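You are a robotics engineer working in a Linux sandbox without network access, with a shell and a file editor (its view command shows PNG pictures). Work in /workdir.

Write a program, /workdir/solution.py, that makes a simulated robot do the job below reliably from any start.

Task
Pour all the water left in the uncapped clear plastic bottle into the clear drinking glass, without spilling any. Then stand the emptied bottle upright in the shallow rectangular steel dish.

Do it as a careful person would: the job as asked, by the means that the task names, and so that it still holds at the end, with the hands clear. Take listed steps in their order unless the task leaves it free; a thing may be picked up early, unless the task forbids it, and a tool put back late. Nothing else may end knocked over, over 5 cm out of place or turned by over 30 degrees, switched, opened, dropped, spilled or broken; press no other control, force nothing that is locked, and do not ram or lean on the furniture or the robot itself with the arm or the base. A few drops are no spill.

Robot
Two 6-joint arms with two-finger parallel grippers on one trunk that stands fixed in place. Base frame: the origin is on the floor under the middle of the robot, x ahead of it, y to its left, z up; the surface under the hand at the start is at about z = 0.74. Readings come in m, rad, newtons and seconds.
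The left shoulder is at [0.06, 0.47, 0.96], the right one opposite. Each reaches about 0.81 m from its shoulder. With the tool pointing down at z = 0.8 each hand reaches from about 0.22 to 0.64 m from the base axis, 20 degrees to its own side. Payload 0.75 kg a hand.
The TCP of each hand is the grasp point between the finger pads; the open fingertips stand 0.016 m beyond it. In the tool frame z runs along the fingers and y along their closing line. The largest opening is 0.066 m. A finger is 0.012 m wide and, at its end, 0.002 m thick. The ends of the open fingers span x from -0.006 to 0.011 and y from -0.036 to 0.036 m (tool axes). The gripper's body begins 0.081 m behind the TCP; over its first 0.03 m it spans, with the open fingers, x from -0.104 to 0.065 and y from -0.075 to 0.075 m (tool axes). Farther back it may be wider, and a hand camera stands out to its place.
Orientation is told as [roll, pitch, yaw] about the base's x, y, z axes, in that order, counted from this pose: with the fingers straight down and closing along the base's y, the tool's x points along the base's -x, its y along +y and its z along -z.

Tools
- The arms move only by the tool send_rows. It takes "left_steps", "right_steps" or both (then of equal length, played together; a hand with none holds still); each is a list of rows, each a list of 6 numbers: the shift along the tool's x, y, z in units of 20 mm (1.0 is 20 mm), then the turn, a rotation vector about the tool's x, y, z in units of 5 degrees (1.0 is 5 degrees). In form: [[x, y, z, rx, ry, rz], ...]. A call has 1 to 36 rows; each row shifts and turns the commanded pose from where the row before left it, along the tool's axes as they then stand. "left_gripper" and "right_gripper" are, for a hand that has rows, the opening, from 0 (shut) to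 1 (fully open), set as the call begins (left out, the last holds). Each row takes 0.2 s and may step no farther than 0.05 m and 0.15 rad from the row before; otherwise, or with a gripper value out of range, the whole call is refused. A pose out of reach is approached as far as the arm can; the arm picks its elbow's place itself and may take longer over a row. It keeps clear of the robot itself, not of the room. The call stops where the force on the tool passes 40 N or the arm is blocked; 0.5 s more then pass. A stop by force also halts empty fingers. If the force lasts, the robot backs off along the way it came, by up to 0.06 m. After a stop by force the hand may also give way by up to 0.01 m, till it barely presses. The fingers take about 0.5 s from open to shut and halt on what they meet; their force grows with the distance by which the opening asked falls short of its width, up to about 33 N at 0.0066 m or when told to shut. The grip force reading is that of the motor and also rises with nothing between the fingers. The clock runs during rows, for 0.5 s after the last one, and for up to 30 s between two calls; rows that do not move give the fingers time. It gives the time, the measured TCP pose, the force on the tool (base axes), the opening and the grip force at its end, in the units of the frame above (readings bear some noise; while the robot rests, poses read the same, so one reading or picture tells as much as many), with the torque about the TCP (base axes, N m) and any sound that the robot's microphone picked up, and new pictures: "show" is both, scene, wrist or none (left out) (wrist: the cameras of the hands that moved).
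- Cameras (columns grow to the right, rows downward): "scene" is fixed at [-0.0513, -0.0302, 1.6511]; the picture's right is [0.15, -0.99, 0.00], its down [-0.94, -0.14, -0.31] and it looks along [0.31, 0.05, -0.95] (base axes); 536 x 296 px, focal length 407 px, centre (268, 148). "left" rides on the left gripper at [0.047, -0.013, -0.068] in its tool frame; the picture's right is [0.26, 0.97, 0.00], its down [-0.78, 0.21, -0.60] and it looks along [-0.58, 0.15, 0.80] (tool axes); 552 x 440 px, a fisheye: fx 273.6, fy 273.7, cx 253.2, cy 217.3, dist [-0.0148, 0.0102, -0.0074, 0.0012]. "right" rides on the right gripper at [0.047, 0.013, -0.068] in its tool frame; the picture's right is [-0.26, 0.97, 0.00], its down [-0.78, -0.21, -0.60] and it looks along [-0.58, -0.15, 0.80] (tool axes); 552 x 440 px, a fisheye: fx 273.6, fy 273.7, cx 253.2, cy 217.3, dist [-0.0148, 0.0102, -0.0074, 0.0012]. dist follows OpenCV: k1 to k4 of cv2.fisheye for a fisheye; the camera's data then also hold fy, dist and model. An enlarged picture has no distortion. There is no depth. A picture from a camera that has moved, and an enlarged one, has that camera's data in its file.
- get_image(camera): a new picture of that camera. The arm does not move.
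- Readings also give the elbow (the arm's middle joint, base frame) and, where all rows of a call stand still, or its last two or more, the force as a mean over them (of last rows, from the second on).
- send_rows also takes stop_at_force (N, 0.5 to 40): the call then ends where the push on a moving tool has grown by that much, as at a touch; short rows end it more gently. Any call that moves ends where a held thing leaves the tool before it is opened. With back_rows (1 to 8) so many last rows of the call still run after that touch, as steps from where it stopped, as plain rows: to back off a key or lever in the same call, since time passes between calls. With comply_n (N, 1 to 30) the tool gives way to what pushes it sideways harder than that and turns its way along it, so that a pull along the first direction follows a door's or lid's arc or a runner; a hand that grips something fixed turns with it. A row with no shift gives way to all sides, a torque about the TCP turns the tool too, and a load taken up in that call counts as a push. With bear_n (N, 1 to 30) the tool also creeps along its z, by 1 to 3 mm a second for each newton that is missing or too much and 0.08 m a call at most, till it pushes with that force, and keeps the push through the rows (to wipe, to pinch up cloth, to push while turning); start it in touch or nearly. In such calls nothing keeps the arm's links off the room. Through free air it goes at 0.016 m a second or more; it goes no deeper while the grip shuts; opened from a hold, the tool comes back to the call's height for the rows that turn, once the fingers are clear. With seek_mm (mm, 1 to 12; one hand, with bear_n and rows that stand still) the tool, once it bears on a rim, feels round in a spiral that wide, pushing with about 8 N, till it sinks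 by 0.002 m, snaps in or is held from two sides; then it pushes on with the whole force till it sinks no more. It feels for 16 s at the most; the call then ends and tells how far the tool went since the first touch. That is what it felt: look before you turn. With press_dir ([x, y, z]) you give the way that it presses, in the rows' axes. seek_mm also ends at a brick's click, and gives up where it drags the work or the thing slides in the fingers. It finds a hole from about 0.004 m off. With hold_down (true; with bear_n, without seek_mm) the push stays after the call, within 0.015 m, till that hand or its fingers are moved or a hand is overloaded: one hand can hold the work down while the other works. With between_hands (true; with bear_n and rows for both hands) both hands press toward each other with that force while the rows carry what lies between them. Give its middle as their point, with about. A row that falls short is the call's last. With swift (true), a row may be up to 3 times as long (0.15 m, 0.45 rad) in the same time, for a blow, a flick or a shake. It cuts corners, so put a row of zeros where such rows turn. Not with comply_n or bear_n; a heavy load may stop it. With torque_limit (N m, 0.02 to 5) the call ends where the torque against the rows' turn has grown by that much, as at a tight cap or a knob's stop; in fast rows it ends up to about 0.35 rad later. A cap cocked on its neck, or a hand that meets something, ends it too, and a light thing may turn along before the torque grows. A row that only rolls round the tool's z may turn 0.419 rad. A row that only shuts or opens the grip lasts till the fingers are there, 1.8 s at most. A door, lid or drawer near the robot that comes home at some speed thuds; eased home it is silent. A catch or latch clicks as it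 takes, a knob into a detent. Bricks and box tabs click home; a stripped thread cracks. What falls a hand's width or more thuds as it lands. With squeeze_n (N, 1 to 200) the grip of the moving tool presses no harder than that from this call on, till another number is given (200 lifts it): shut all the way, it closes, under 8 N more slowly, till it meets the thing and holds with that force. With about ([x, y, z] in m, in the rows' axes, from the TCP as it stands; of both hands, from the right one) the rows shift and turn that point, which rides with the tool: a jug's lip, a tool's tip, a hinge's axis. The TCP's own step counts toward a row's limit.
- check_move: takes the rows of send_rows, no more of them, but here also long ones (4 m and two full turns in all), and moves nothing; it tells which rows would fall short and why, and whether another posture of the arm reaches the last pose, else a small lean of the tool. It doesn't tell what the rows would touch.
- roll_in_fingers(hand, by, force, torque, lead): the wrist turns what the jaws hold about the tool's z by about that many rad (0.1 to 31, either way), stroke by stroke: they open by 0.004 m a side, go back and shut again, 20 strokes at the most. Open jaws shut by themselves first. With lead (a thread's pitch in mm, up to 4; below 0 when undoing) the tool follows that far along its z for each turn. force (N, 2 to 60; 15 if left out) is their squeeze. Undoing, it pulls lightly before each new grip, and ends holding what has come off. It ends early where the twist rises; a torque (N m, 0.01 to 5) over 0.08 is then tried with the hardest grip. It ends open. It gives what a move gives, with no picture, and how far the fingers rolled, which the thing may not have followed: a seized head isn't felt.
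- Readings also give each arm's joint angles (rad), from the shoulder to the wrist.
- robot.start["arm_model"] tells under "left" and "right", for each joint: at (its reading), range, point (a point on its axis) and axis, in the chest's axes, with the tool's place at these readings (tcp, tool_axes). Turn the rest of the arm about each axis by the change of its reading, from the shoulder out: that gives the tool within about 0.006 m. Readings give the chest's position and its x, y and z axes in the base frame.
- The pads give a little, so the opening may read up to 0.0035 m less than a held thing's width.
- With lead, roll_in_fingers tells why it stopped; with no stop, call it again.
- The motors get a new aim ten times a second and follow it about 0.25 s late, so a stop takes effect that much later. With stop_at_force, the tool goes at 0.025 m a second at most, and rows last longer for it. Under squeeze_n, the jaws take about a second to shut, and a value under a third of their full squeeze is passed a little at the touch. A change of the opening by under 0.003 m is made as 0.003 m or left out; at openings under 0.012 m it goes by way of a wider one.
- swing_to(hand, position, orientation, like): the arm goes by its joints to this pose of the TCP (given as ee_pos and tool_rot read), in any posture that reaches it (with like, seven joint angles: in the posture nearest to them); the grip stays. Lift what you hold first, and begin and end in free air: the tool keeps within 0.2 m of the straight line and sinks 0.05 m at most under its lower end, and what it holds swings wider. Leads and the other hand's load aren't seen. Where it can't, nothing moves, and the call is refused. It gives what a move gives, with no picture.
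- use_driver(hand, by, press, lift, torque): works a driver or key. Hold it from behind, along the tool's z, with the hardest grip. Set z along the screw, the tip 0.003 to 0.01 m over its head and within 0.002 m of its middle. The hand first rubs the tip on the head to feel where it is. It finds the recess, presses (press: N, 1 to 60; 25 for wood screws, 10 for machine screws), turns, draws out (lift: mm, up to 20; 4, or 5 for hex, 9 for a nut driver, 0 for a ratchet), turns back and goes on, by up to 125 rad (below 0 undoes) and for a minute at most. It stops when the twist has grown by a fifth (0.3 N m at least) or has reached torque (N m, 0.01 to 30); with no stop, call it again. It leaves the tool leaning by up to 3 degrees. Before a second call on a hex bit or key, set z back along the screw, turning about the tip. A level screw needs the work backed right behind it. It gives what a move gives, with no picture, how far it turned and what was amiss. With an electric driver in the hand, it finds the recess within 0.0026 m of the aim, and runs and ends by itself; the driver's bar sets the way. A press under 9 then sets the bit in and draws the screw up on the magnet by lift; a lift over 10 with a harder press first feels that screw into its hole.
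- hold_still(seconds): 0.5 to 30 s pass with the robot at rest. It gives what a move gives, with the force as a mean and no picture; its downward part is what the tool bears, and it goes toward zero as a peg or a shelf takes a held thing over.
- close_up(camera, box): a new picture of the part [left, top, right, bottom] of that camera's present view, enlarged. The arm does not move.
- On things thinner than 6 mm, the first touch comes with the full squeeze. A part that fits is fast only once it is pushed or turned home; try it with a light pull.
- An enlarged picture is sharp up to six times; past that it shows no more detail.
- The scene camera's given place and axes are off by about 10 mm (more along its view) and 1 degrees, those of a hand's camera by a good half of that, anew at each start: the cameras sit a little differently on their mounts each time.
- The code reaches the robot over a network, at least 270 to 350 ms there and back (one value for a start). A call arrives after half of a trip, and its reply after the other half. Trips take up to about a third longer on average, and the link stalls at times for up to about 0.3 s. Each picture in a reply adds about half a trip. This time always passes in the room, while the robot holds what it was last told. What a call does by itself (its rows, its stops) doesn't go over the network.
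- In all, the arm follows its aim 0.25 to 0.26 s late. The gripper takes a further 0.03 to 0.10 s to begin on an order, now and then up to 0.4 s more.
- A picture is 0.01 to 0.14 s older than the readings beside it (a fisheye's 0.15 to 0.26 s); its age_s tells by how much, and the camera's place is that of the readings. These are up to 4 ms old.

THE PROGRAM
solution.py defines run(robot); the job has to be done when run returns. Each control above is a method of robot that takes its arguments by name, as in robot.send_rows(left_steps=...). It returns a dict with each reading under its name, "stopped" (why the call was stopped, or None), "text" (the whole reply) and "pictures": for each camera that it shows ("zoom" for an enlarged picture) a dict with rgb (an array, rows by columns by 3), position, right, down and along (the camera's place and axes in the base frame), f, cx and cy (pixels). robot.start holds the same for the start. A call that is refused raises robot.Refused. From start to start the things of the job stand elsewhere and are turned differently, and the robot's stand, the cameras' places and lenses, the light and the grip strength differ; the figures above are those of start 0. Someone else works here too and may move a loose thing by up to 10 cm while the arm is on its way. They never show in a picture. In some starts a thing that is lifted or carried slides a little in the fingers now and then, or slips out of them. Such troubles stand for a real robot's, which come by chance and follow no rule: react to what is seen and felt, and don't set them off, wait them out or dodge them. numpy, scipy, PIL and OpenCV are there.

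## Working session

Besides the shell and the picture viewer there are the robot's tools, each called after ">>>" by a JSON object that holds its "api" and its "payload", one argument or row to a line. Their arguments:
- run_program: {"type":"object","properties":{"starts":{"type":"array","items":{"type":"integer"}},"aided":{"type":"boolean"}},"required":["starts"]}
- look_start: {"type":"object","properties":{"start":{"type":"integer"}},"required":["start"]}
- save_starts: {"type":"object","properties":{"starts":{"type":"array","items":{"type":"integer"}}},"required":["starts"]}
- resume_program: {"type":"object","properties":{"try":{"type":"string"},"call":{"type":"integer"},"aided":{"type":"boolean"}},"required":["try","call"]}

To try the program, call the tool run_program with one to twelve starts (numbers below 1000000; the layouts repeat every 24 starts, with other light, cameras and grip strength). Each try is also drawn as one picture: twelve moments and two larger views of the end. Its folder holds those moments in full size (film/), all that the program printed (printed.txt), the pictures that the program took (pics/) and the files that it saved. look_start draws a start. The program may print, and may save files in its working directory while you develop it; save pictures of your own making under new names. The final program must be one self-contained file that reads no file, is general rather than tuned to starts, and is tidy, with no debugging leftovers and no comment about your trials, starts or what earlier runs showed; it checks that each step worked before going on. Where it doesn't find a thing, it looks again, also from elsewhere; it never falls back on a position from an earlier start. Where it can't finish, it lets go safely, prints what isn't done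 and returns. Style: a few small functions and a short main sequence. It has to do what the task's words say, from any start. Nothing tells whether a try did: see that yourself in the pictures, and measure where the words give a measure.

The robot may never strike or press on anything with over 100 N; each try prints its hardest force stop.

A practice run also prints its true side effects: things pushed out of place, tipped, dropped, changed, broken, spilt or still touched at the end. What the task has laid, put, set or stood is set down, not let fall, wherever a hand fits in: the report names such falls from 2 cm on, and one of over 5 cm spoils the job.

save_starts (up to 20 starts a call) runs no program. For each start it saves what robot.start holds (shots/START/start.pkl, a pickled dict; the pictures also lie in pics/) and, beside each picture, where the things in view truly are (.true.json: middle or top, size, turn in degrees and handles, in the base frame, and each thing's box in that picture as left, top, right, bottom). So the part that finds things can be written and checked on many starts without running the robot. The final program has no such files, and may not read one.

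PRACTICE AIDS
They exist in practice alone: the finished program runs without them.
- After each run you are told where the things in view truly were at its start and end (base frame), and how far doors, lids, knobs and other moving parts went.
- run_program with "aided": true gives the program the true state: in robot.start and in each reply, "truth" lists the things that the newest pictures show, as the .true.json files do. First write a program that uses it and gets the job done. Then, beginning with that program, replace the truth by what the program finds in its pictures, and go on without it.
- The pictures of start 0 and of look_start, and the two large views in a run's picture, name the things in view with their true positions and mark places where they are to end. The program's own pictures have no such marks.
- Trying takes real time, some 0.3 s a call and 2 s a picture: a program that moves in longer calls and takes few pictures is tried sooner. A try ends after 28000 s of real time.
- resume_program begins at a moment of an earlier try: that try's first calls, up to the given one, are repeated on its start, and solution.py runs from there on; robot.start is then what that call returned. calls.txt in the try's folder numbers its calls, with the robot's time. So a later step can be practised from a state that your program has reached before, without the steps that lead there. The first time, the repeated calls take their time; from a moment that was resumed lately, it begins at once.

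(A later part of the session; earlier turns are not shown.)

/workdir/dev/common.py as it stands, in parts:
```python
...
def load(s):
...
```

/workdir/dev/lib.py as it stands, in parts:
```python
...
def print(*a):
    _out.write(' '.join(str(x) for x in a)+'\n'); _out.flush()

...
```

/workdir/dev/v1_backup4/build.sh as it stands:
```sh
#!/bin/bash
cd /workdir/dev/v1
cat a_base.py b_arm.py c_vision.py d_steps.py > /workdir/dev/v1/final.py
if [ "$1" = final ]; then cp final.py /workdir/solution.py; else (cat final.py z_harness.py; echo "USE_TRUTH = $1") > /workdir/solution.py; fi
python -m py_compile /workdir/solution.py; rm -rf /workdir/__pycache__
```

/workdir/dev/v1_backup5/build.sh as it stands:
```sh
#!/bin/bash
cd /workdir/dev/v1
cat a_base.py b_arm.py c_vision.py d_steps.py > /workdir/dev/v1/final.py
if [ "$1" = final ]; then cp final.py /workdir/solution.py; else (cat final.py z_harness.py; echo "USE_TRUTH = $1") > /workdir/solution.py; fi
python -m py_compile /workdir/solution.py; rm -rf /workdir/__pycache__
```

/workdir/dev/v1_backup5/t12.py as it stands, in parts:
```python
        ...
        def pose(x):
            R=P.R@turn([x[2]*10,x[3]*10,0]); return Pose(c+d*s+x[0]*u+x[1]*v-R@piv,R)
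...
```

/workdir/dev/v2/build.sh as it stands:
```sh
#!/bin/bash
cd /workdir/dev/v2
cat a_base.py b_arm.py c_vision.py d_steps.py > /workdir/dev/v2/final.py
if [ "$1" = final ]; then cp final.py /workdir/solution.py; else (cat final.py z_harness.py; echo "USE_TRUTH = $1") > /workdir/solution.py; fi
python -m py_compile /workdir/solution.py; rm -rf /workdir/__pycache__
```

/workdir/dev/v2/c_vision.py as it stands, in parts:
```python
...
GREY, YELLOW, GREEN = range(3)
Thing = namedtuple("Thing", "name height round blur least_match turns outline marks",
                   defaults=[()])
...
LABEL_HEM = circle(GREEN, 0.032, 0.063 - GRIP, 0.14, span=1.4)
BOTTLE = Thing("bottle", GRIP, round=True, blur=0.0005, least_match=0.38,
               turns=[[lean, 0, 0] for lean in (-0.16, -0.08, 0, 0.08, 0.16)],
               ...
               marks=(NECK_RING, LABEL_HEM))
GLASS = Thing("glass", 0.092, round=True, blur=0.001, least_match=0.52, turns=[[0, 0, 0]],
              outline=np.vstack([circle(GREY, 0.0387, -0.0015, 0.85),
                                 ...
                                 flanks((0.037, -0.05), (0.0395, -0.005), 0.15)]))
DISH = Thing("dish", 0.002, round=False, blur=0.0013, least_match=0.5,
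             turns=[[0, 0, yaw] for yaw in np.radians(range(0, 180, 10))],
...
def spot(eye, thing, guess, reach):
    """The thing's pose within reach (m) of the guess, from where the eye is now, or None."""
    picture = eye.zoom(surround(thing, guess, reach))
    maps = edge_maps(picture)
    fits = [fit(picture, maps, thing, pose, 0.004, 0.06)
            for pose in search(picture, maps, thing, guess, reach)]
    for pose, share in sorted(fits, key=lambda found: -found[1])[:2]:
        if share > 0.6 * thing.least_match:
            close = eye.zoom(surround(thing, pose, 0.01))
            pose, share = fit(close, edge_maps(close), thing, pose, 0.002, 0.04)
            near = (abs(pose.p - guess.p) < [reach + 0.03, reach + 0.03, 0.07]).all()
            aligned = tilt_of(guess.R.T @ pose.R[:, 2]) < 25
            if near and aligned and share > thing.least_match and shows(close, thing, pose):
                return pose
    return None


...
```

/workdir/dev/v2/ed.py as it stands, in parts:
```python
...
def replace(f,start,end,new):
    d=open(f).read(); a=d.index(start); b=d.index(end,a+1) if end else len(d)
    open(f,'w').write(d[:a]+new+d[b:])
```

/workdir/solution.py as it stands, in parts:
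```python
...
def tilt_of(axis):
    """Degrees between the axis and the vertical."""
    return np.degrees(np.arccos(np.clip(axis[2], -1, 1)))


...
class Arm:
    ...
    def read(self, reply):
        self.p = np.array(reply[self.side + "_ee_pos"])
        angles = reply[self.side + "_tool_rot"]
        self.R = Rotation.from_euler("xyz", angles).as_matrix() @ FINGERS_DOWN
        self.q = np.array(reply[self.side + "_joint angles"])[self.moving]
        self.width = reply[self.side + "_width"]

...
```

View /workdir/dev/w.png

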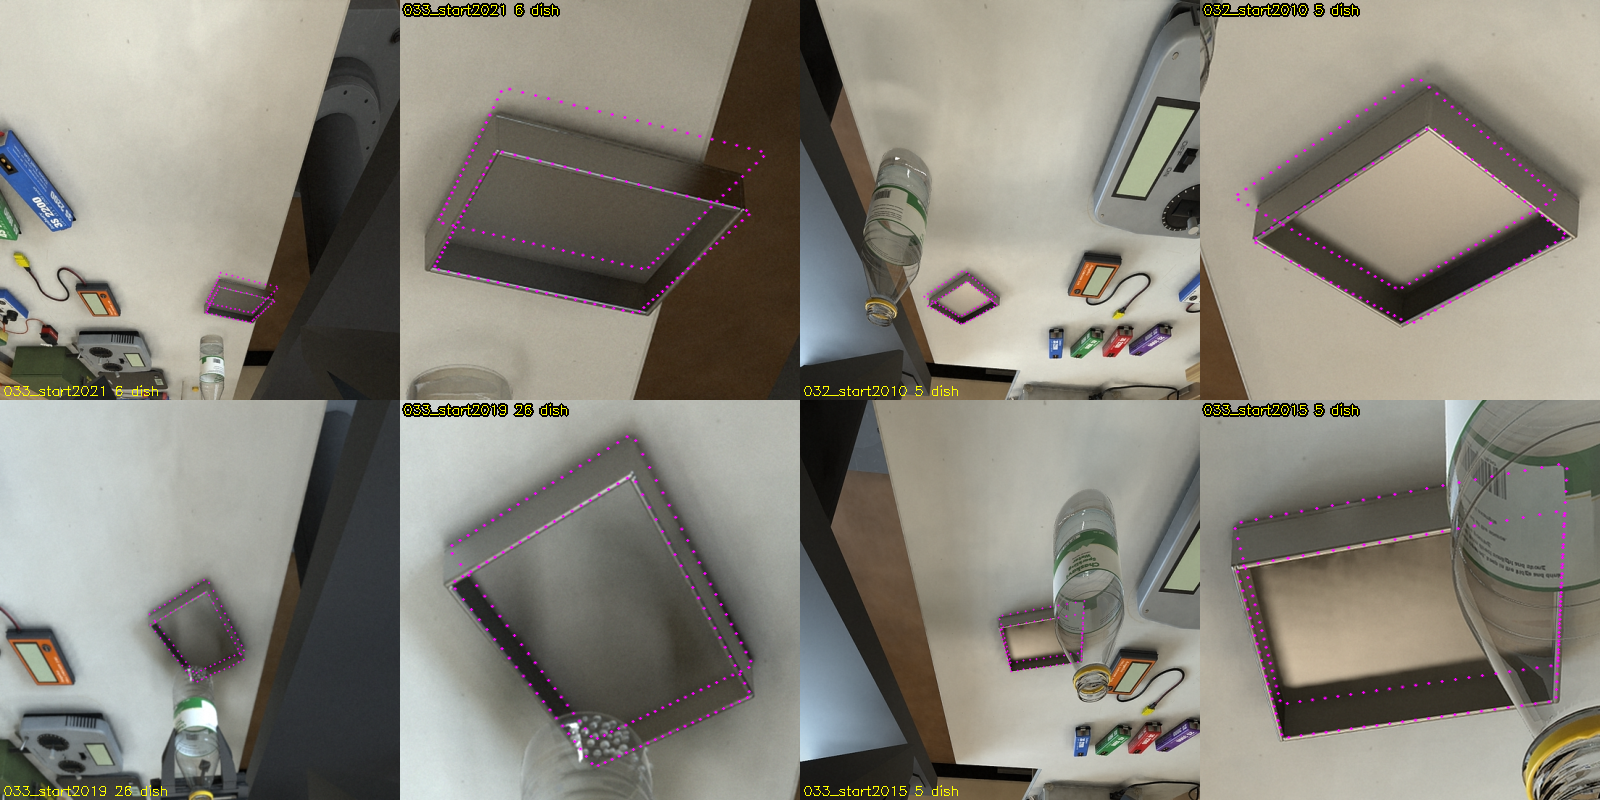

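```bash
cd /workdir/dev/v2; cat > low2.py <<'E'
import sys,glob,pickle,numpy as np,collections
T=collections.defaultdict(list)
for r in sorted(sum([glob.glob('/workdir/runs/'+a+'*') for a in sys.argv[1:]],[])):
    try: L=pickle.load(open(r+'/log.pkl','rb'))
    except Exception: continue
    for i,l in enumerate(L):
        if l['got'] and l['reach'] and ('survey' in l['where'] or 'find' in l['where'] or 'note_glass' in l['where']) and l['true']:
            e=l['got'][0]-l['true'][0]
            T[l['thing'],'survey' in l['where']].append((round(float(np.degrees(np.arccos(l['got'][1][2,2]))),1),int(np.linalg.norm(e[:2])*1000),r.split('/')[-1],i))
for k,v in T.items():
    print(k,len(v),sorted(v)[::-1][:6]); print('    by err',sorted(v,key=lambda a:-a[1])[:4])
E
python low2.py 027 028 029 031 032 033
```

```text
('glass', True) 35 [(6.6, 33, '033_start2019', 1), (4.7, 23, '028_start1069', 1), (4.7, 17, '029_start1086', 4), (4.6, 30, '032_start2008', 1), (4.6, 12, '033_start2023', 4), (4.2, 26, '028_start1052', 1)]
    by err [(3.2, 47, '033_start2014', 1), (6.6, 33, '033_start2019', 1), (3.4, 32, '032_start2011', 1), (4.6, 30, '032_start2008', 1)]
('bottle', True) 35 [(7.0, 25, '033_start2019', 3), (5.9, 14, '033_start2023', 3), (4.9, 31, '033_start2014', 5), (4.1, 26, '032_start2008', 3), (4.1, 18, '029_start1086', 6), (3.9, 28, '032_start2011', 3)]
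    by err [(4.9, 31, '033_start2014', 5), (3.2, 30, '027_start1045', 3), (3.4, 28, '027_start1052', 0), (3.3, 28, '028_start1052', 0)]
('dish', True) 35 [(19.1, 42, '032_start2010', 5), (19.1, 32, '027_start1050', 5), (18.7, 112, '033_start2021', 6), (6.0, 35, '033_start2019', 5), (4.7, 22, '033_start2023', 6), (4.5, 33, '032_start2009', 6)]
    by err [(18.7, 112, '033_start2021', 6), (19.1, 42, '032_start2010', 5), (3.5, 37, '031_start2006', 5), (3.4, 36, '032_start2006', 5)]
('bottle', False) 64 [(4.7, 24, '032_start2006', 6), (4.6, 14, '027_start1051', 25), (4.2, 31, '032_start2008', 6), (4.2, 20, '029_start1086', 12), (4.1, 18, '032_start2011', 28), (4.0, 10, '029_start1091', 9)]
    by err [(4.2, 31, '032_start2008', 6), (2.8, 28, '027_start1045', 25), (2.4, 28, '033_start2012', 6), (0.6, 26, '033_start2016', 7)]
('glass', False) 49 [(5.7, 37, '032_start2008', 13), (4.5, 21, '029_start1086', 19), (4.3, 36, '033_start2019', 7), (4.3, 22, '033_start2017', 7), (4.1, 17, '033_start2012', 27), (4.1, 14, '033_start2017', 13)]
    by err [(5.7, 37, '032_start2008', 13), (1.2, 37, '033_start2015', 7), (4.3, 36, '033_start2019', 7), (2.2, 30, '028_start1001', 13)]
('dish', False) 41 [(5.5, 41, '032_start2008', 26), (5.1, 40, '032_start2006', 26), (4.9, 25, '028_start1069', 32), (4.5, 31, '032_start2006', 27), (4.4, 15, '029_start1091', 30), (4.0, 28, '027_start1045', 30)]
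    by err [(5.5, 41, '032_start2008', 26), (5.1, 40, '032_start2006', 26), (3.8, 37, '027_start1044', 30), (3.1, 33, '028_start1001', 32)]
```

```bash
cd /workdir/dev/v2; cp -r ../v2 ../v2_bak2; python - <<'E'
s=open('c_vision.py').read()
def rep(a,b):
    global s
    assert s.count(a)==1,a
    s=s.replace(a,b)
rep('"name height round blur least_match turns outline marks"','"name height round blur least_match most_lean turns outline marks"')
rep('blur=0.0005, least_match=0.38,','blur=0.0005, least_match=0.38, most_lean=25,')
rep('least_match=0.52, turns=[[0, 0, 0]],','least_match=0.52, most_lean=14,\n              turns=[[0, 0, 0]],')
rep('blur=0.0013, least_match=0.5,','blur=0.0013, least_match=0.5, most_lean=14,')
rep('tilt_of(guess.R.T @ pose.R[:, 2]) < 25','tilt_of(guess.R.T @ pose.R[:, 2]) < thing.most_lean')
open('c_vision.py','w').write(s)
E
./build.sh final; awk 'length>100' /workdir/solution.py; grep -n "open(\|print\|truth" /workdir/solution.py; wc -l /workdir/solution.py; sed -n 295,345p /workdir/solution.py
```

```text
899:    print(f"Not done: {' and '.join(to_do.values())}, because {reason}.")
899 /workdir/solution.py
# ---------------------------------------------------------------- seeing

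GREY, YELLOW, GREEN = range(3)
Thing = namedtuple("Thing", "name height round blur least_match most_lean turns outline marks",
                   defaults=[()])


def curve(colour, points, weight):
    """Rows of (start, end, colour, weight), one for each piece of an edge."""
    count = len(points) - 1
    return np.c_[points[:-1], points[1:], np.full((count, 2), [colour, weight / count])]


def circle(colour, radius, z, weight, span=np.pi):
    angles = np.linspace(-span, span, int(20 * span))
    points = np.c_[radius * np.cos(angles), radius * np.sin(angles), np.full(len(angles), z)]
    return curve(colour, points, weight)


def rectangle(length, width, z, weight):
    corners = np.array([[1, 1], [-1, 1], [-1, -1], [1, -1], [1, 1]]) * [length / 2, width / 2]
    return np.vstack([curve(GREY, np.linspace([*a, z], [*b, z], 22), weight / 4)
                      for a, b in zip(corners, corners[1:])])


def flanks(low, high, weight):
    """The two sides of a round body, seen from its x axis, between two (radius, z)."""
    return np.vstack([curve(GREY, np.linspace([0.002, side * low[0], low[1]],
                                              [0.002, side * high[0], high[1]], 16), weight / 2)
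                      for side in (-1, 1)])


# Origins: the grip on the bottle's axis, the middle of the glass's rim, the dish's floor.
NECK_RING = circle(YELLOW, 0.0148, 0.2 - GRIP, 0.28)
LABEL_HEM = circle(GREEN, 0.032, 0.063 - GRIP, 0.14, span=1.4)
BOTTLE = Thing("bottle", GRIP, round=True, blur=0.0005, least_match=0.38, most_lean=25,
               turns=[[lean, 0, 0] for lean in (-0.16, -0.08, 0, 0.08, 0.16)],
               outline=np.vstack([NECK_RING, LABEL_HEM,
                                  circle(GREY, 0.032, 0.1113 - GRIP, 0.28),
                                  circle(GREEN, 0.032, 0.1115 - GRIP, 0.12, span=1.4),
                                  flanks((0.0318, 0.064 - GRIP), (0.0318, 0.112 - GRIP), 0.18)]),
               marks=(NECK_RING, LABEL_HEM))
GLASS = Thing("glass", 0.092, round=True, blur=0.001, least_match=0.52, most_lean=14,
              turns=[[0, 0, 0]],
              outline=np.vstack([circle(GREY, 0.0387, -0.0015, 0.85),
                                 circle(GREEN, 0.0387, -0.0015, -0.6),     # unlike the label
                                 flanks((0.037, -0.05), (0.0395, -0.005), 0.15)]))
DISH = Thing("dish", 0.002, round=False, blur=0.0013, least_match=0.5, most_lean=14,
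             turns=[[0, 0, yaw] for yaw in np.radians(range(0, 180, 10))],
             outline=np.vstack([rectangle(0.117, 0.0875, 0.0165, 0.85),
                                rectangle(0.12, 0.09, -0.003, 0.15)]))
```

>>> {"api": "run_program", "payload": {
  "starts": [5000,5001,5002,5003,5004,5005,5006,5007,5008,5009,5010,5011]
}}

```text
start 5000: the program ran to its end; ended at 274 s after 153 calls; force stops 0; side effects: none; picture: runs/034_start5000/film.png
truly, at the start (base frame, m): water bottle middle [0.251, -0.052, 0.846], turned 120.0 degrees; tumbler middle [0.376, 0.183, 0.786], turned 127.0 degrees; steel parts dish top [0.423, -0.14, 0.742], turned -79.0 degrees; kitchen scale tare button middle [0.479, 0.285, 0.759], slid to -0.0 (shut 0.0, open 0.002); steel parts dish middle [0.423, -0.14, 0.75], turned -79.0 degrees; elevator stick middle [0.582, 0.053, 0.81], turned to 0.0 degrees (shut 0.0, open 26.0); rudder gimbal middle [0.582, 0.147, 0.777], turned to 0.0 degrees (shut 0.0, open 26.0); radio transmitter middle [0.584, 0.1, 0.768], turned -90.0 degrees; aileron gimbal middle [0.582, 0.053, 0.777], turned to 0.0 degrees (shut 0.0, open 26.0); cell checker middle [0.53, -0.11, 0.749], turned -90.0 degrees; lid middle [0.35, 0.45, 0.746], turned -90.0 degrees; kitchen scale middle [0.565, 0.34, 0.749], turned -90.0 degrees
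truly, at the end (base frame, m): water bottle middle [0.426, -0.134, 0.849], turned 50.0 degrees; tumbler middle [0.376, 0.183, 0.786], turned 127.0 degrees; steel parts dish top [0.423, -0.14, 0.742], turned -79.0 degrees; steel parts dish middle [0.423, -0.14, 0.75], turned -79.0 degrees; checker step key middle [0.512, -0.138, 0.759], slid to -0.0 (shut 0.0, open 0.002); throttle stick middle [0.568, 0.147, 0.806], turned to -26.0 degrees (shut -26.0, open 26.0); elevator stick middle [0.582, 0.053, 0.81], turned to 0.0 degrees (shut 0.0, open 26.0); transmitter power switch middle [0.542, 0.105, 0.79], slid to 0.0 (shut 0.0, open 0.01); cell checker middle [0.53, -0.11, 0.749], turned -90.0 degrees; motor hold switch middle [0.628, 0.034, 0.804], turned to 18.0 degrees (shut -18.0, open 18.0); aileron gimbal middle [0.582, 0.053, 0.777], turned to 0.0 degrees (shut 0.0, open 26.0); rudder gimbal middle [0.582, 0.147, 0.777], turned to 0.0 degrees (shut 0.0, open 26.0); radio transmitter middle [0.584, 0.1, 0.768], turned -90.0 degrees; three-cell battery pack middle [0.528, -0.345, 0.754], turned -76.0 degrees; checker lead middle [0.599, -0.15, 0.743]; kitchen scale tare button middle [0.479, 0.285, 0.759], slid to -0.0 (shut 0.0, open 0.002)
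truly, parts that move: kitchen scale tare button slides from 0 (shut) to 2 (open) mm: -0 at the start, -0 to -0 on the way, -0 at the end; elevator stick turns from 0 (shut) to 26 (open) degrees: 0 at the start, 0 to 0 on the way, 0 at the end; rudder gimbal turns from 0 (shut) to 26 (open) degrees: 0 at the start, 0 to 0 on the way, 0 at the end; aileron gimbal turns from 0 (shut) to 26 (open) degrees: 0 at the start, 0 to 0 on the way, 0 at the end; steel box latch turns from 0 (shut) to 110 (open) degrees: -0 at the start, -0 to -0 on the way, -0 at the end; throttle stick turns from -26 (shut) to 26 (open) degrees: -26 at the start, -26 to -26 on the way, -26 at the end; transmitter power switch slides from 0 (shut) to 10 (open) mm: 0 at the start, 0 to 0 on the way, 0 at the end; steel box lid turns from 0 (shut) to 100 (open) degrees: -0 at the start, -0 to -0 on the way, -0 at the end

start 5001: the program ran to its end; ended at 210 s after 117 calls; force stops 0; side effects: none; picture: runs/034_start5001/film.png
truly, at the start (base frame, m): water bottle middle [0.274, 0.013, 0.846], turned 156.0 degrees; tumbler middle [0.405, 0.105, 0.786], turned 129.0 degrees; steel parts dish top [0.285, -0.162, 0.742], turned -104.0 degrees; steel parts dish middle [0.285, -0.162, 0.75], turned -104.0 degrees; kitchen scale tare button middle [0.529, 0.235, 0.759], slid to -0.0 (shut 0.0, open 0.002); throttle stick middle [0.618, 0.097, 0.806], turned to -26.0 degrees (shut -26.0, open 26.0); lid middle [0.4, 0.4, 0.746], turned -90.0 degrees; rudder gimbal middle [0.632, 0.097, 0.777], turned to 0.0 degrees (shut 0.0, open 26.0); radio transmitter middle [0.634, 0.05, 0.768], turned -90.0 degrees; elevator stick middle [0.632, 0.003, 0.81], turned to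 0.0 degrees (shut 0.0, open 26.0); aileron gimbal middle [0.632, 0.003, 0.777], turned to 0.0 degrees (shut 0.0, open 26.0); kitchen scale middle [0.615, 0.29, 0.749], turned -90.0 degrees
truly, at the end (base frame, m): water bottle middle [0.286, -0.161, 0.849], turned 143.0 degrees; tumbler middle [0.405, 0.105, 0.786], turned 129.0 degrees; steel parts dish top [0.285, -0.162, 0.742], turned -104.0 degrees; steel parts dish middle [0.285, -0.162, 0.75], turned -104.0 degrees; checker step key middle [0.562, -0.188, 0.759], slid to -0.0 (shut 0.0, open 0.002)
truly, parts that move: kitchen scale tare button slides from 0 (shut) to 2 (open) mm: -0 at the start, -0 to -0 on the way, -0 at the end; throttle stick turns from -26 (shut) to 26 (open) degrees: -26 at the start, -26 to -26 on the way, -26 at the end; rudder gimbal turns from 0 (shut) to 26 (open) degrees: 0 at the start, 0 to 0 on the way, 0 at the end; elevator stick turns from 0 (shut) to 26 (open) degrees: 0 at the start, 0 to 0 on the way, 0 at the end; aileron gimbal turns from 0 (shut) to 26 (open) degrees: 0 at the start, 0 to 0 on the way, 0 at the end; transmitter power switch slides from 0 (shut) to 10 (open) mm: 0 at the start, 0 to 0 on the way, 0 at the end; steel box latch turns from 0 (shut) to 110 (open) degrees: -0 at the start, -0 to -0 on the way, -0 at the end; checker step key slides from 0 (shut) to 2 (open) mm: -0 at the start, -0 to -0 on the way, -0 at the end

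start 5002: the program ran to its end; ended at 264 s after 147 calls; force stops 0; side effects: none; picture: runs/034_start5002/film.png
truly, at the start (base frame, m): water bottle middle [0.504, 0.051, 0.846], turned -114.0 degrees; tumbler middle [0.339, 0.272, 0.786], turned 17.0 degrees; steel parts dish top [0.342, -0.166, 0.742], turned 13.0 degrees; steel parts dish middle [0.342, -0.166, 0.75], turned 13.0 degrees; kitchen scale tare button middle [0.579, 0.285, 0.759], slid to -0.0 (shut 0.0, open 0.002); cell checker middle [0.63, -0.11, 0.749], turned -90.0 degrees; throttle stick middle [0.668, 0.147, 0.806], turned to -26.0 degrees (shut -26.0, open 26.0); lid middle [0.45, 0.45, 0.746], turned -90.0 degrees; radio transmitter middle [0.684, 0.1, 0.768], turned -90.0 degrees; elevator stick middle [0.682, 0.053, 0.81], turned to 0.0 degrees (shut 0.0, open 26.0); rudder gimbal middle [0.682, 0.147, 0.777], turned to 0.0 degrees (shut 0.0, open 26.0)
truly, at the end (base frame, m): water bottle middle [0.341, -0.17, 0.849], turned -136.0 degrees; tumbler middle [0.339, 0.272, 0.786], turned 17.0 degrees; steel parts dish top [0.342, -0.166, 0.742], turned 13.0 degrees; steel parts dish middle [0.342, -0.166, 0.75], turned 13.0 degrees; cell checker middle [0.63, -0.11, 0.749], turned -90.0 degrees
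truly, parts that move: kitchen scale tare button slides from 0 (shut) to 2 (open) mm: -0 at the start, -0 to -0 on the way, -0 at the end; throttle stick turns from -26 (shut) to 26 (open) degrees: -26 at the start, -26 to -26 on the way, -26 at the end; elevator stick turns from 0 (shut) to 26 (open) degrees: 0 at the start, 0 to 0 on the way, 0 at the end; rudder gimbal turns from 0 (shut) to 26 (open) degrees: 0 at the start, 0 to 0 on the way, 0 at the end; aileron gimbal turns from 0 (shut) to 26 (open) degrees: 0 at the start, 0 to 0 on the way, 0 at the end; steel box latch turns from 0 (shut) to 110 (open) degrees: -0 at the start, -0 to -0 on the way, -0 at the end; transmitter power switch slides from 0 (shut) to 10 (open) mm: 0 at the start, 0 to 0 on the way, 0 at the end; motor hold switch turns from -18 (shut) to 18 (open) degrees: 18 at the start, 18 to 18 on the way, 18 at the end

start 5003: the program ran to its end; ended at 200 s after 111 calls; force stops 0; side effects: none; picture: runs/034_start5003/film.png
truly, at the start (base frame, m): water bottle middle [0.344, 0.044, 0.846], turned -101.0 degrees; tumbler middle [0.407, 0.161, 0.786], turned -96.0 degrees; steel parts dish top [0.425, -0.112, 0.742], turned 130.0 degrees; steel parts dish middle [0.425, -0.112, 0.75], turned 130.0 degrees; cell checker middle [0.63, -0.11, 0.749], turned -90.0 degrees
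truly, at the end (base frame, m): water bottle middle [0.425, -0.113, 0.849], turned -102.0 degrees; tumbler middle [0.407, 0.161, 0.786], turned -96.0 degrees; steel parts dish top [0.425, -0.112, 0.742], turned 130.0 degrees; steel parts dish middle [0.425, -0.112, 0.75], turned 130.0 degrees; checker step key middle [0.612, -0.138, 0.759], slid to -0.0 (shut 0.0, open 0.002); elevator stick middle [0.682, 0.053, 0.81], turned to 0.0 degrees (shut 0.0, open 26.0); cell checker middle [0.63, -0.11, 0.749], turned -90.0 degrees; three-cell battery pack middle [0.628, -0.345, 0.754], turned -76.0 degrees; aileron gimbal middle [0.682, 0.053, 0.777], turned to 0.0 degrees (shut 0.0, open 26.0); radio transmitter middle [0.684, 0.1, 0.768], turned -90.0 degrees
truly, parts that move: rudder gimbal turns from 0 (shut) to 26 (open) degrees: 0 at the start, 0 to 0 on the way, 0 at the end; elevator stick turns from 0 (shut) to 26 (open) degrees: 0 at the start, 0 to 0 on the way, 0 at the end; aileron gimbal turns from 0 (shut) to 26 (open) degrees: 0 at the start, 0 to 0 on the way, 0 at the end; checker step key slides from 0 (shut) to 2 (open) mm: -0 at the start, -0 to -0 on the way, -0 at the end; steel box latch turns from 0 (shut) to 110 (open) degrees: -0 at the start, -0 to -0 on the way, -0 at the end; kitchen scale tare button slides from 0 (shut) to 2 (open) mm: -0 at the start, -0 to -0 on the way, -0 at the end; steel box lid turns from 0 (shut) to 100 (open) degrees: -0 at the start, -0 to -0 on the way, -0 at the end; throttle stick turns from -26 (shut) to 26 (open) degrees: -26 at the start, -26 to -26 on the way, -26 at the end

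start 5004: the program ran to its end; ended at 337 s after 189 calls; force stops 0; side effects: none; picture: runs/034_start5004/film.png
truly, at the start (base frame, m): water bottle middle [0.402, 0.102, 0.846], turned 32.0 degrees; tumbler middle [0.276, 0.354, 0.786], turned 81.0 degrees; steel parts dish top [0.312, -0.212, 0.742], turned 64.0 degrees; steel parts dish middle [0.312, -0.212, 0.75], turned 64.0 degrees; checker step key middle [0.512, -0.138, 0.759], slid to -0.0 (shut 0.0, open 0.002); kitchen scale tare button middle [0.479, 0.285, 0.759], slid to -0.0 (shut 0.0, open 0.002); cell checker middle [0.53, -0.11, 0.749], turned -90.0 degrees; throttle stick middle [0.568, 0.147, 0.806], turned to -26.0 degrees (shut -26.0, open 26.0); elevator stick middle [0.582, 0.053, 0.81], turned to 0.0 degrees (shut 0.0, open 26.0); aileron gimbal middle [0.582, 0.053, 0.777], turned to 0.0 degrees (shut 0.0, open 26.0); rudder gimbal middle [0.582, 0.147, 0.777], turned to 0.0 degrees (shut 0.0, open 26.0); radio transmitter middle [0.584, 0.1, 0.768], turned -90.0 degrees; lid middle [0.35, 0.45, 0.746], turned -90.0 degrees; kitchen scale middle [0.565, 0.34, 0.749], turned -90.0 degrees; checker lead middle [0.599, -0.15, 0.743]; steel box latch middle [0.695, 0.23, 0.817], turned to -0.0 degrees (shut 0.0, open 110.0)
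truly, at the end (base frame, m): water bottle middle [0.318, -0.215, 0.849], turned 41.0 degrees; tumbler middle [0.276, 0.354, 0.786], turned 81.0 degrees; steel parts dish top [0.313, -0.212, 0.742], turned 64.0 degrees; steel parts dish middle [0.313, -0.212, 0.75], turned 64.0 degrees; checker step key middle [0.512, -0.138, 0.759], slid to -0.0 (shut 0.0, open 0.002); three-cell battery pack middle [0.528, -0.345, 0.754], turned -76.0 degrees; transmitter power switch middle [0.542, 0.105, 0.79], slid to 0.0 (shut 0.0, open 0.01); elevator stick middle [0.582, 0.053, 0.81], turned to 0.0 degrees (shut 0.0, open 26.0); throttle stick middle [0.568, 0.147, 0.806], turned to -26.0 degrees (shut -26.0, open 26.0); cell checker middle [0.53, -0.11, 0.749], turned -90.0 degrees; four-cell battery pack middle [0.6, -0.33, 0.754], turned -99.0 degrees; aileron gimbal middle [0.582, 0.053, 0.777], turned to 0.0 degrees (shut 0.0, open 26.0); radio transmitter middle [0.584, 0.1, 0.768], turned -90.0 degrees
truly, parts that move: checker step key slides from 0 (shut) to 2 (open) mm: -0 at the start, -0 to -0 on the way, -0 at the end; kitchen scale tare button slides from 0 (shut) to 2 (open) mm: -0 at the start, -0 to -0 on the way, -0 at the end; throttle stick turns from -26 (shut) to 26 (open) degrees: -26 at the start, -26 to -26 on the way, -26 at the end; elevator stick turns from 0 (shut) to 26 (open) degrees: 0 at the start, 0 to 0 on the way, 0 at the end; aileron gimbal turns from 0 (shut) to 26 (open) degrees: 0 at the start, 0 to 0 on the way, 0 at the end; rudder gimbal turns from 0 (shut) to 26 (open) degrees: 0 at the start, 0 to 0 on the way, 0 at the end; steel box latch turns from 0 (shut) to 110 (open) degrees: -0 at the start, -0 to -0 on the way, -0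 at the end; transmitter power switch slides from 0 (shut) to 10 (open) mm: 0 at the start, 0 to 0 on the way, 0 at the end

start 5005: the program ran to its end; ended at 290 s after 159 calls; force stops 0; side effects: none; picture: runs/034_start5005/film.png
truly, at the start (base frame, m): water bottle middle [0.405, 0.047, 0.846], turned 19.0 degrees; tumbler middle [0.265, 0.296, 0.786], turned -165.0 degrees; steel parts dish top [0.366, -0.239, 0.742], turned 12.0 degrees; kitchen scale tare button middle [0.479, 0.285, 0.759], slid to -0.0 (shut 0.0, open 0.002); throttle stick middle [0.568, 0.147, 0.806], turned to -26.0 degrees (shut -26.0, open 26.0); steel parts dish middle [0.366, -0.239, 0.75], turned 12.0 degrees; checker step key middle [0.512, -0.138, 0.759], slid to -0.0 (shut 0.0, open 0.002); cell checker middle [0.53, -0.11, 0.749], turned -90.0 degrees; rudder gimbal middle [0.582, 0.147, 0.777], turned to 0.0 degrees (shut 0.0, open 26.0); radio transmitter middle [0.584, 0.1, 0.768], turned -90.0 degrees; lid middle [0.35, 0.45, 0.746], turned -90.0 degrees; kitchen scale middle [0.565, 0.34, 0.749], turned -90.0 degrees; aileron gimbal middle [0.582, 0.053, 0.777], turned to 0.0 degrees (shut 0.0, open 26.0); checker lead middle [0.599, -0.15, 0.743]; steel box latch middle [0.695, 0.23, 0.817], turned to -0.0 degrees (shut 0.0, open 110.0); three-cell battery pack middle [0.528, -0.346, 0.754], turned -76.0 degrees
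truly, at the end (base frame, m): water bottle middle [0.37, -0.241, 0.849], turned 12.0 degrees; tumbler middle [0.265, 0.296, 0.786], turned -165.0 degrees; steel parts dish top [0.366, -0.239, 0.742], turned 12.0 degrees; steel parts dish middle [0.366, -0.239, 0.75], turned 12.0 degrees; three-cell battery pack middle [0.528, -0.346, 0.754], turned -76.0 degrees; checker step key middle [0.512, -0.138, 0.759], slid to -0.0 (shut 0.0, open 0.002); elevator stick middle [0.582, 0.053, 0.81], turned to 0.0 degrees (shut 0.0, open 26.0); four-cell battery pack middle [0.6, -0.331, 0.754], turned -99.0 degrees; throttle stick middle [0.568, 0.147, 0.806], turned to -26.0 degrees (shut -26.0, open 26.0); cell checker middle [0.53, -0.11, 0.749], turned -90.0 degrees; aileron gimbal middle [0.582, 0.053, 0.777], turned to 0.0 degrees (shut 0.0, open 26.0); motor hold switch middle [0.628, 0.034, 0.804], turned to 18.0 degrees (shut -18.0, open 18.0); radio transmitter middle [0.584, 0.1, 0.768], turned -90.0 degrees; checker lead middle [0.599, -0.15, 0.743]; checker plug middle [0.629, -0.206, 0.745], turned 175.0 degrees; rudder gimbal middle [0.582, 0.147, 0.777], turned to 0.0 degrees (shut 0.0, open 26.0)
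truly, parts that move: kitchen scale tare button slides from 0 (shut) to 2 (open) mm: -0 at the start, -0 to -0 on the way, -0 at the end; throttle stick turns from -26 (shut) to 26 (open) degrees: -26 at the start, -26 to -26 on the way, -26 at the end; checker step key slides from 0 (shut) to 2 (open) mm: -0 at the start, -0 to -0 on the way, -0 at the end; rudder gimbal turns from 0 (shut) to 26 (open) degrees: 0 at the start, 0 to 0 on the way, 0 at the end; aileron gimbal turns from 0 (shut) to 26 (open) degrees: 0 at the start, 0 to 0 on the way, 0 at the end; steel box latch turns from 0 (shut) to 110 (open) degrees: -0 at the start, -0 to -0 on the way, -0 at the end; transmitter power switch slides from 0 (shut) to 10 (open) mm: 0 at the start, 0 to 0 on the way, 0 at the end; elevator stick turns from 0 (shut) to 26 (open) degrees: 0 at the start, 0 to 0 on the way, 0 at the end

start 5006: the program ran to its end; ended at 225 s after 124 calls; force stops 0; side effects: none; picture: runs/034_start5006/film.png
truly, at the start (base frame, m): water bottle middle [0.304, 0.041, 0.846], turned -2.0 degrees; tumbler middle [0.228, 0.185, 0.786], turned 173.0 degrees; steel parts dish top [0.345, -0.14, 0.742], turned -113.0 degrees; steel parts dish middle [0.345, -0.14, 0.75], turned -113.0 degrees; kitchen scale tare button middle [0.479, 0.285, 0.759], slid to -0.0 (shut 0.0, open 0.002); rudder gimbal middle [0.582, 0.147, 0.777], turned to 0.0 degrees (shut 0.0, open 26.0); radio transmitter middle [0.584, 0.1, 0.768], turned -90.0 degrees; checker step key middle [0.512, -0.138, 0.759], slid to -0.0 (shut 0.0, open 0.002); aileron gimbal middle [0.582, 0.053, 0.777], turned to 0.0 degrees (shut 0.0, open 26.0); cell checker middle [0.53, -0.11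, 0.749], turned -90.0 degrees; lid middle [0.35, 0.45, 0.746], turned -90.0 degrees; kitchen scale middle [0.565, 0.34, 0.749], turned -90.0 degrees
truly, at the end (base frame, m): water bottle middle [0.345, -0.139, 0.849], turned 42.0 degrees; tumbler middle [0.228, 0.185, 0.786], turned 173.0 degrees; steel parts dish top [0.345, -0.14, 0.742], turned -113.0 degrees; steel parts dish middle [0.345, -0.14, 0.75], turned -113.0 degrees; checker step key middle [0.512, -0.138, 0.759], slid to -0.0 (shut 0.0, open 0.002); cell checker middle [0.53, -0.11, 0.749], turned -90.0 degrees; aileron gimbal middle [0.582, 0.053, 0.777], turned to 0.0 degrees (shut 0.0, open 26.0); three-cell battery pack middle [0.528, -0.345, 0.754], turned -76.0 degrees; checker lead middle [0.599, -0.15, 0.743]; radio transmitter middle [0.584, 0.1, 0.768], turned -90.0 degrees; checker plug middle [0.629, -0.206, 0.745], turned 175.0 degrees
truly, parts that move: kitchen scale tare button slides from 0 (shut) to 2 (open) mm: -0 at the start, -0 to -0 on the way, -0 at the end; rudder gimbal turns from 0 (shut) to 26 (open) degrees: 0 at the start, 0 to 0 on the way, 0 at the end; checker step key slides from 0 (shut) to 2 (open) mm: -0 at the start, -0 to -0 on the way, -0 at the end; aileron gimbal turns from 0 (shut) to 26 (open) degrees: 0 at the start, 0 to 0 on the way, 0 at the end; steel box latch turns from 0 (shut) to 110 (open) degrees: -0 at the start, -0 to -0 on the way, -0 at the end; throttle stick turns from -26 (shut) to 26 (open) degrees: -26 at the start, -26 to -26 on the way, -26 at the end; transmitter power switch slides from 0 (shut) to 10 (open) mm: 0 at the start, 0 to 0 on the way, 0 at the end; elevator stick turns from 0 (shut) to 26 (open) degrees: 0 at the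 start, 0 to 0 on the way, 0 at the end

start 5007: the program ran to its end; ended at 204 s after 115 calls; force stops 0; side effects: none; picture: runs/034_start5007/film.png
truly, at the start (base frame, m): water bottle middle [0.367, -0.015, 0.846], turned -33.0 degrees; tumbler middle [0.325, 0.175, 0.786], turned 9.0 degrees; steel parts dish top [0.318, -0.184, 0.742], turned -160.0 degrees; throttle stick middle [0.568, 0.147, 0.806], turned to -26.0 degrees (shut -26.0, open 26.0); elevator stick middle [0.582, 0.053, 0.81], turned to 0.0 degrees (shut 0.0, open 26.0); radio transmitter middle [0.584, 0.1, 0.768], turned -90.0 degrees; kitchen scale tare button middle [0.479, 0.285, 0.759], slid to -0.0 (shut 0.0, open 0.002); rudder gimbal middle [0.582, 0.147, 0.777], turned to 0.0 degrees (shut 0.0, open 26.0); aileron gimbal middle [0.582, 0.053, 0.777], turned to 0.0 degrees (shut 0.0, open 26.0); steel parts dish middle [0.318, -0.184, 0.75], turned -160.0 degrees; cell checker middle [0.53, -0.11, 0.749], turned -90.0 degrees; kitchen scale middle [0.565, 0.34, 0.749], turned -90.0 degrees; steel box latch middle [0.695, 0.23, 0.817], turned to -0.0 degrees (shut 0.0, open 110.0); lid middle [0.35, 0.45, 0.746], turned -90.0 degrees
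truly, at the end (base frame, m): water bottle middle [0.317, -0.184, 0.849], turned -40.0 degrees; tumbler middle [0.325, 0.175, 0.786], turned 9.0 degrees; steel parts dish top [0.318, -0.184, 0.742], turned -160.0 degrees; steel parts dish middle [0.318, -0.184, 0.75], turned -160.0 degrees; cell checker middle [0.53, -0.11, 0.749], turned -90.0 degrees; three-cell battery pack middle [0.528, -0.346, 0.754], turned -76.0 degrees; elevator stick middle [0.582, 0.053, 0.81], turned to 0.0 degrees (shut 0.0, open 26.0)
truly, parts that move: throttle stick turns from -26 (shut) to 26 (open) degrees: -26 at the start, -26 to -26 on the way, -26 at the end; elevator stick turns from 0 (shut) to 26 (open) degrees: 0 at the start, 0 to 0 on the way, 0 at the end; kitchen scale tare button slides from 0 (shut) to 2 (open) mm: -0 at the start, -0 to -0 on the way, -0 at the end; rudder gimbal turns from 0 (shut) to 26 (open) degrees: 0 at the start, 0 to 0 on the way, 0 at the end; aileron gimbal turns from 0 (shut) to 26 (open) degrees: 0 at the start, 0 to 0 on the way, 0 at the end; steel box latch turns from 0 (shut) to 110 (open) degrees: -0 at the start, -0 to -0 on the way, -0 at the end; transmitter power switch slides from 0 (shut) to 10 (open) mm: 0 at the start, 0 to 0 on the way, 0 at the end; servo horn turns from -70 (shut) to 70 (open) degrees: 22 at the start, 22 to 22 on the way, 22 at the end

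start 5008: the program ran to its end; ended at 212 s after 115 calls; force stops 0; side effects: none; picture: runs/034_start5008/film.png
truly, at the start (base frame, m): water bottle middle [0.341, 0.068, 0.846], turned -129.0 degrees; tumbler middle [0.407, 0.363, 0.786], turned -151.0 degrees; steel parts dish top [0.307, -0.188, 0.742], turned -13.0 degrees; steel parts dish middle [0.307, -0.188, 0.75], turned -13.0 degrees; kitchen scale tare button middle [0.529, 0.285, 0.759], slid to -0.0 (shut 0.0, open 0.002); lid middle [0.4, 0.45, 0.746], turned -90.0 degrees; cell checker middle [0.58, -0.11, 0.749], turned -90.0 degrees; rudder gimbal middle [0.632, 0.147, 0.777], turned to 0.0 degrees (shut 0.0, open 26.0); radio transmitter middle [0.634, 0.1, 0.768], turned -90.0 degrees; kitchen scale middle [0.615, 0.34, 0.749], turned -90.0 degrees; checker lead middle [0.649, -0.15, 0.743]
truly, at the end (base frame, m): water bottle middle [0.311, -0.189, 0.849], turned -154.0 degrees; tumbler middle [0.407, 0.363, 0.786], turned -151.0 degrees; steel parts dish top [0.307, -0.188, 0.742], turned -13.0 degrees; steel parts dish middle [0.307, -0.188, 0.75], turned -13.0 degrees; cell checker middle [0.58, -0.11, 0.749], turned -90.0 degrees
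truly, parts that move: kitchen scale tare button slides from 0 (shut) to 2 (open) mm: -0 at the start, -0 to -0 on the way, -0 at the end; rudder gimbal turns from 0 (shut) to 26 (open) degrees: 0 at the start, 0 to 0 on the way, 0 at the end; transmitter power switch slides from 0 (shut) to 10 (open) mm: 0 at the start, 0 to 0 on the way, 0 at the end; checker step key slides from 0 (shut) to 2 (open) mm: -0 at the start, -0 to -0 on the way, -0 at the end; steel box latch turns from 0 (shut) to 110 (open) degrees: -0 at the start, -0 to -0 on the way, -0 at the end; steel box lid turns from 0 (shut) to 100 (open) degrees: -0 at the start, -0 to -0 on the way, -0 at the end; elevator stick turns from 0 (shut) to 26 (open) degrees: 0 at the start, 0 to 0 on the way, 0 at the end; aileron gimbal turns from 0 (shut) to 26 (open) degrees: 0 at the start, 0 to 0 on the way, 0 at the end

start 5009: the program ran to its end; ended at 272 s after 152 calls; force stops 0; side effects: none; picture: runs/034_start5009/film.png
truly, at the start (base frame, m): water bottle middle [0.256, 0.033, 0.846], turned -161.0 degrees; tumbler middle [0.333, 0.296, 0.786], turned 27.0 degrees; steel parts dish top [0.305, -0.235, 0.742], turned -104.0 degrees; steel parts dish middle [0.305, -0.235, 0.75], turned -104.0 degrees; kitchen scale tare button middle [0.479, 0.285, 0.759], slid to -0.0 (shut 0.0, open 0.002); cell checker middle [0.53, -0.11, 0.749], turned -90.0 degrees; elevator stick middle [0.582, 0.053, 0.81], turned to 0.0 degrees (shut 0.0, open 26.0); rudder gimbal middle [0.582, 0.147, 0.777], turned to 0.0 degrees (shut 0.0, open 26.0); radio transmitter middle [0.584, 0.1, 0.768], turned -90.0 degrees; aileron gimbal middle [0.582, 0.053, 0.777], turned to 0.0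 degrees (shut 0.0, open 26.0); lid middle [0.35, 0.45, 0.746], turned -90.0 degrees
truly, at the end (base frame, m): water bottle middle [0.309, -0.239, 0.849], turned 174.0 degrees; tumbler middle [0.333, 0.296, 0.786], turned 27.0 degrees; steel parts dish top [0.306, -0.235, 0.742], turned -104.0 degrees; steel parts dish middle [0.306, -0.235, 0.75], turned -104.0 degrees; three-cell battery pack middle [0.528, -0.346, 0.754], turned -76.0 degrees; elevator stick middle [0.582, 0.053, 0.81], turned to 0.0 degrees (shut 0.0, open 26.0); transmitter power switch middle [0.542, 0.105, 0.79], slid to 0.0 (shut 0.0, open 0.01); cell checker middle [0.53, -0.11, 0.749], turned -90.0 degrees; throttle stick middle [0.568, 0.147, 0.806], turned to -26.0 degrees (shut -26.0, open 26.0); four-cell battery pack middle [0.6, -0.331, 0.754], turned -99.0 degrees
truly, parts that move: kitchen scale tare button slides from 0 (shut) to 2 (open) mm: -0 at the start, -0 to -0 on the way, -0 at the end; elevator stick turns from 0 (shut) to 26 (open) degrees: 0 at the start, 0 to 0 on the way, 0 at the end; rudder gimbal turns from 0 (shut) to 26 (open) degrees: 0 at the start, 0 to 0 on the way, 0 at the end; aileron gimbal turns from 0 (shut) to 26 (open) degrees: 0 at the start, 0 to 0 on the way, 0 at the end; steel box latch turns from 0 (shut) to 110 (open) degrees: -0 at the start, -0 to -0 on the way, -0 at the end; throttle stick turns from -26 (shut) to 26 (open) degrees: -26 at the start, -26 to -26 on the way, -26 at the end; transmitter power switch slides from 0 (shut) to 10 (open) mm: 0 at the start, 0 to 0 on the way, 0 at the end; left case latch turns from 0 (shut) to 146 (open) degrees: 146 at the start, 146 to 146 on the way, 146 at the end

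start 5010: the program ran to its end; ended at 227 s after 128 calls; force stops 0; side effects: none; picture: runs/034_start5010/film.png
truly, at the start (base frame, m): water bottle middle [0.236, 0.021, 0.846], turned 80.0 degrees; tumbler middle [0.317, 0.312, 0.786], turned -164.0 degrees; steel parts dish top [0.299, -0.213, 0.742], turned 46.0 degrees; kitchen scale tare button middle [0.479, 0.285, 0.759], slid to -0.0 (shut 0.0, open 0.002); steel parts dish middle [0.299, -0.213, 0.75], turned 46.0 degrees; transmitter power switch middle [0.542, 0.105, 0.79], slid to 0.0 (shut 0.0, open 0.01); checker step key middle [0.512, -0.138, 0.759], slid to -0.0 (shut 0.0, open 0.002); rudder gimbal middle [0.582, 0.147, 0.777], turned to 0.0 degrees (shut 0.0, open 26.0); kitchen scale middle [0.565, 0.34, 0.749], turned -90.0 degrees; cell checker middle [0.53, -0.11, 0.749], turned -90.0 degrees; lid middle [0.35, 0.45, 0.746], turned -90.0 degrees; radio transmitter middle [0.584, 0.1, 0.768], turned -90.0 degrees; elevator stick middle [0.582, 0.053, 0.81], turned to 0.0 degrees (shut 0.0, open 26.0); steel box latch middle [0.695, 0.23, 0.817], turned to -0.0 degrees (shut 0.0, open 110.0); aileron gimbal middle [0.582, 0.053, 0.777], turned to 0.0 degrees (shut 0.0, open 26.0); checker lead middle [0.599, -0.15, 0.743]
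truly, at the end (base frame, m): water bottle middle [0.295, -0.211, 0.849], turned 127.0 degrees; tumbler middle [0.317, 0.312, 0.786], turned -164.0 degrees; steel parts dish top [0.299, -0.213, 0.742], turned 46.0 degrees; steel parts dish middle [0.299, -0.213, 0.75], turned 46.0 degrees; checker step key middle [0.512, -0.138, 0.759], slid to -0.0 (shut 0.0, open 0.002); cell checker middle [0.53, -0.11, 0.749], turned -90.0 degrees; three-cell battery pack middle [0.528, -0.345, 0.754], turned -76.0 degrees
truly, parts that move: kitchen scale tare button slides from 0 (shut) to 2 (open) mm: -0 at the start, -0 to -0 on the way, -0 at the end; transmitter power switch slides from 0 (shut) to 10 (open) mm: 0 at the start, 0 to 0 on the way, 0 at the end; checker step key slides from 0 (shut) to 2 (open) mm: -0 at the start, -0 to -0 on the way, -0 at the end; rudder gimbal turns from 0 (shut) to 26 (open) degrees: 0 at the start, 0 to 0 on the way, 0 at the end; elevator stick turns from 0 (shut) to 26 (open) degrees: 0 at the start, 0 to 0 on the way, 0 at the end; steel box latch turns from 0 (shut) to 110 (open) degrees: -0 at the start, -0 to -0 on the way, -0 at the end; aileron gimbal turns from 0 (shut) to 26 (open) degrees: 0 at the start, 0 to 0 on the way, 0 at the end; throttle stick turns from -26 (shut) to 26 (open) degrees: -26 at the start, -26 to -26 on the way, -26 at the end

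start 5011: the program ran to its end; ended at 273 s after 152 calls; force stops 0; side effects: none; picture: runs/034_start5011/film.png
truly, at the start (base frame, m): water bottle middle [0.432, -0.005, 0.846], turned -64.0 degrees; tumbler middle [0.392, 0.144, 0.786], turned 124.0 degrees; steel parts dish top [0.426, -0.25, 0.742], turned 172.0 degrees; steel parts dish middle [0.426, -0.25, 0.75], turned 172.0 degrees; cell checker middle [0.58, -0.11, 0.749], turned -90.0 degrees; elevator stick middle [0.632, 0.053, 0.81], turned to 0.0 degrees (shut 0.0, open 26.0); kitchen scale tare button middle [0.529, 0.285, 0.759], slid to -0.0 (shut 0.0, open 0.002); radio transmitter middle [0.634, 0.1, 0.768], turned -90.0 degrees; three-cell battery pack middle [0.578, -0.345, 0.754], turned -76.0 degrees
truly, at the end (base frame, m): water bottle middle [0.429, -0.253, 0.849], turned -73.0 degrees; tumbler middle [0.392, 0.144, 0.786], turned 124.0 degrees; steel parts dish top [0.427, -0.25, 0.742], turned 172.0 degrees; steel parts dish middle [0.427, -0.25, 0.75], turned 172.0 degrees; three-cell battery pack middle [0.578, -0.345, 0.754], turned -76.0 degrees; checker step key middle [0.562, -0.138, 0.759], slid to -0.0 (shut 0.0, open 0.002); four-cell battery pack middle [0.65, -0.33, 0.754], turned -99.0 degrees; elevator stick middle [0.632, 0.053, 0.81], turned to 0.0 degrees (shut 0.0, open 26.0); cell checker middle [0.58, -0.11, 0.749], turned -90.0 degrees; throttle stick middle [0.618, 0.147, 0.806], turned to -26.0 degrees (shut -26.0, open 26.0); checker plug middle [0.679, -0.206, 0.745], turned 175.0 degrees; checker lead middle [0.649, -0.15, 0.743]; aileron gimbal middle [0.632, 0.053, 0.777], turned to 0.0 degrees (shut 0.0, open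 26.0); radio transmitter middle [0.634, 0.1, 0.768], turned -90.0 degrees
truly, parts that move: elevator stick turns from 0 (shut) to 26 (open) degrees: 0 at the start, 0 to 0 on the way, 0 at the end; kitchen scale tare button slides from 0 (shut) to 2 (open) mm: -0 at the start, -0 to -0 on the way, -0 at the end; rudder gimbal turns from 0 (shut) to 26 (open) degrees: 0 at the start, 0 to 0 on the way, 0 at the end; aileron gimbal turns from 0 (shut) to 26 (open) degrees: 0 at the start, 0 to 0 on the way, 0 at the end; left case latch turns from 0 (shut) to 146 (open) degrees: 146 at the start, 146 to 146 on the way, 146 at the end; checker step key slides from 0 (shut) to 2 (open) mm: -0 at the start, -0 to -0 on the way, -0 at the end; steel box latch turns from 0 (shut) to 110 (open) degrees: -0 at the start, -0 to -0 on the way, -0 at the end; tester knob turns from -120 (shut) to 120 (open) degrees: 0 at the start, 0 to 0 on the way, 0 at the end
```

```bash
cd /workdir/runs; for d in 034_*; do echo "$d: [$(cat $d/printed.txt)]"; done; ls 034_start5000 034_start5000/film; python -c "
from PIL import Image
import glob
print(Image.open('034_start5000/film.png').size)
for f in sorted(glob.glob('034_start5000/film/*')): print(f, Image.open(f).size if f.endswith('png') else '')"
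```

```text
034_start5000: []
034_start5001: []
034_start5002: []
034_start5003: []
034_start5004: []
034_start5005: []
034_start5006: []
034_start5007: []
034_start5008: []
034_start5009: []
034_start5010: []
034_start5011: []
034_start5000:
calls.txt
film
film.png
pics
printed.txt
solution.py

034_start5000/film:
00_0s.png
01_19s.png
02_37s.png
03_55s.png
04_73s.png
05_95s.png
06_106s.png
07_130s.png
08_163s.png
09_197s.png
10_236s.png
11_274s.png
(1280, 1000)
034_start5000/film/00_0s.png (640, 400)
034_start5000/film/01_19s.png (640, 400)
034_start5000/film/02_37s.png (640, 400)
034_start5000/film/03_55s.png (640, 400)
034_start5000/film/04_73s.png (640, 400)
034_start5000/film/05_95s.png (640, 400)
034_start5000/film/06_106s.png (640, 400)
034_start5000/film/07_130s.png (640, 400)
034_start5000/film/08_163s.png (640, 400)
034_start5000/film/09_197s.png (640, 400)
034_start5000/film/10_236s.png (640, 400)
034_start5000/film/11_274s.png (640, 400)
```

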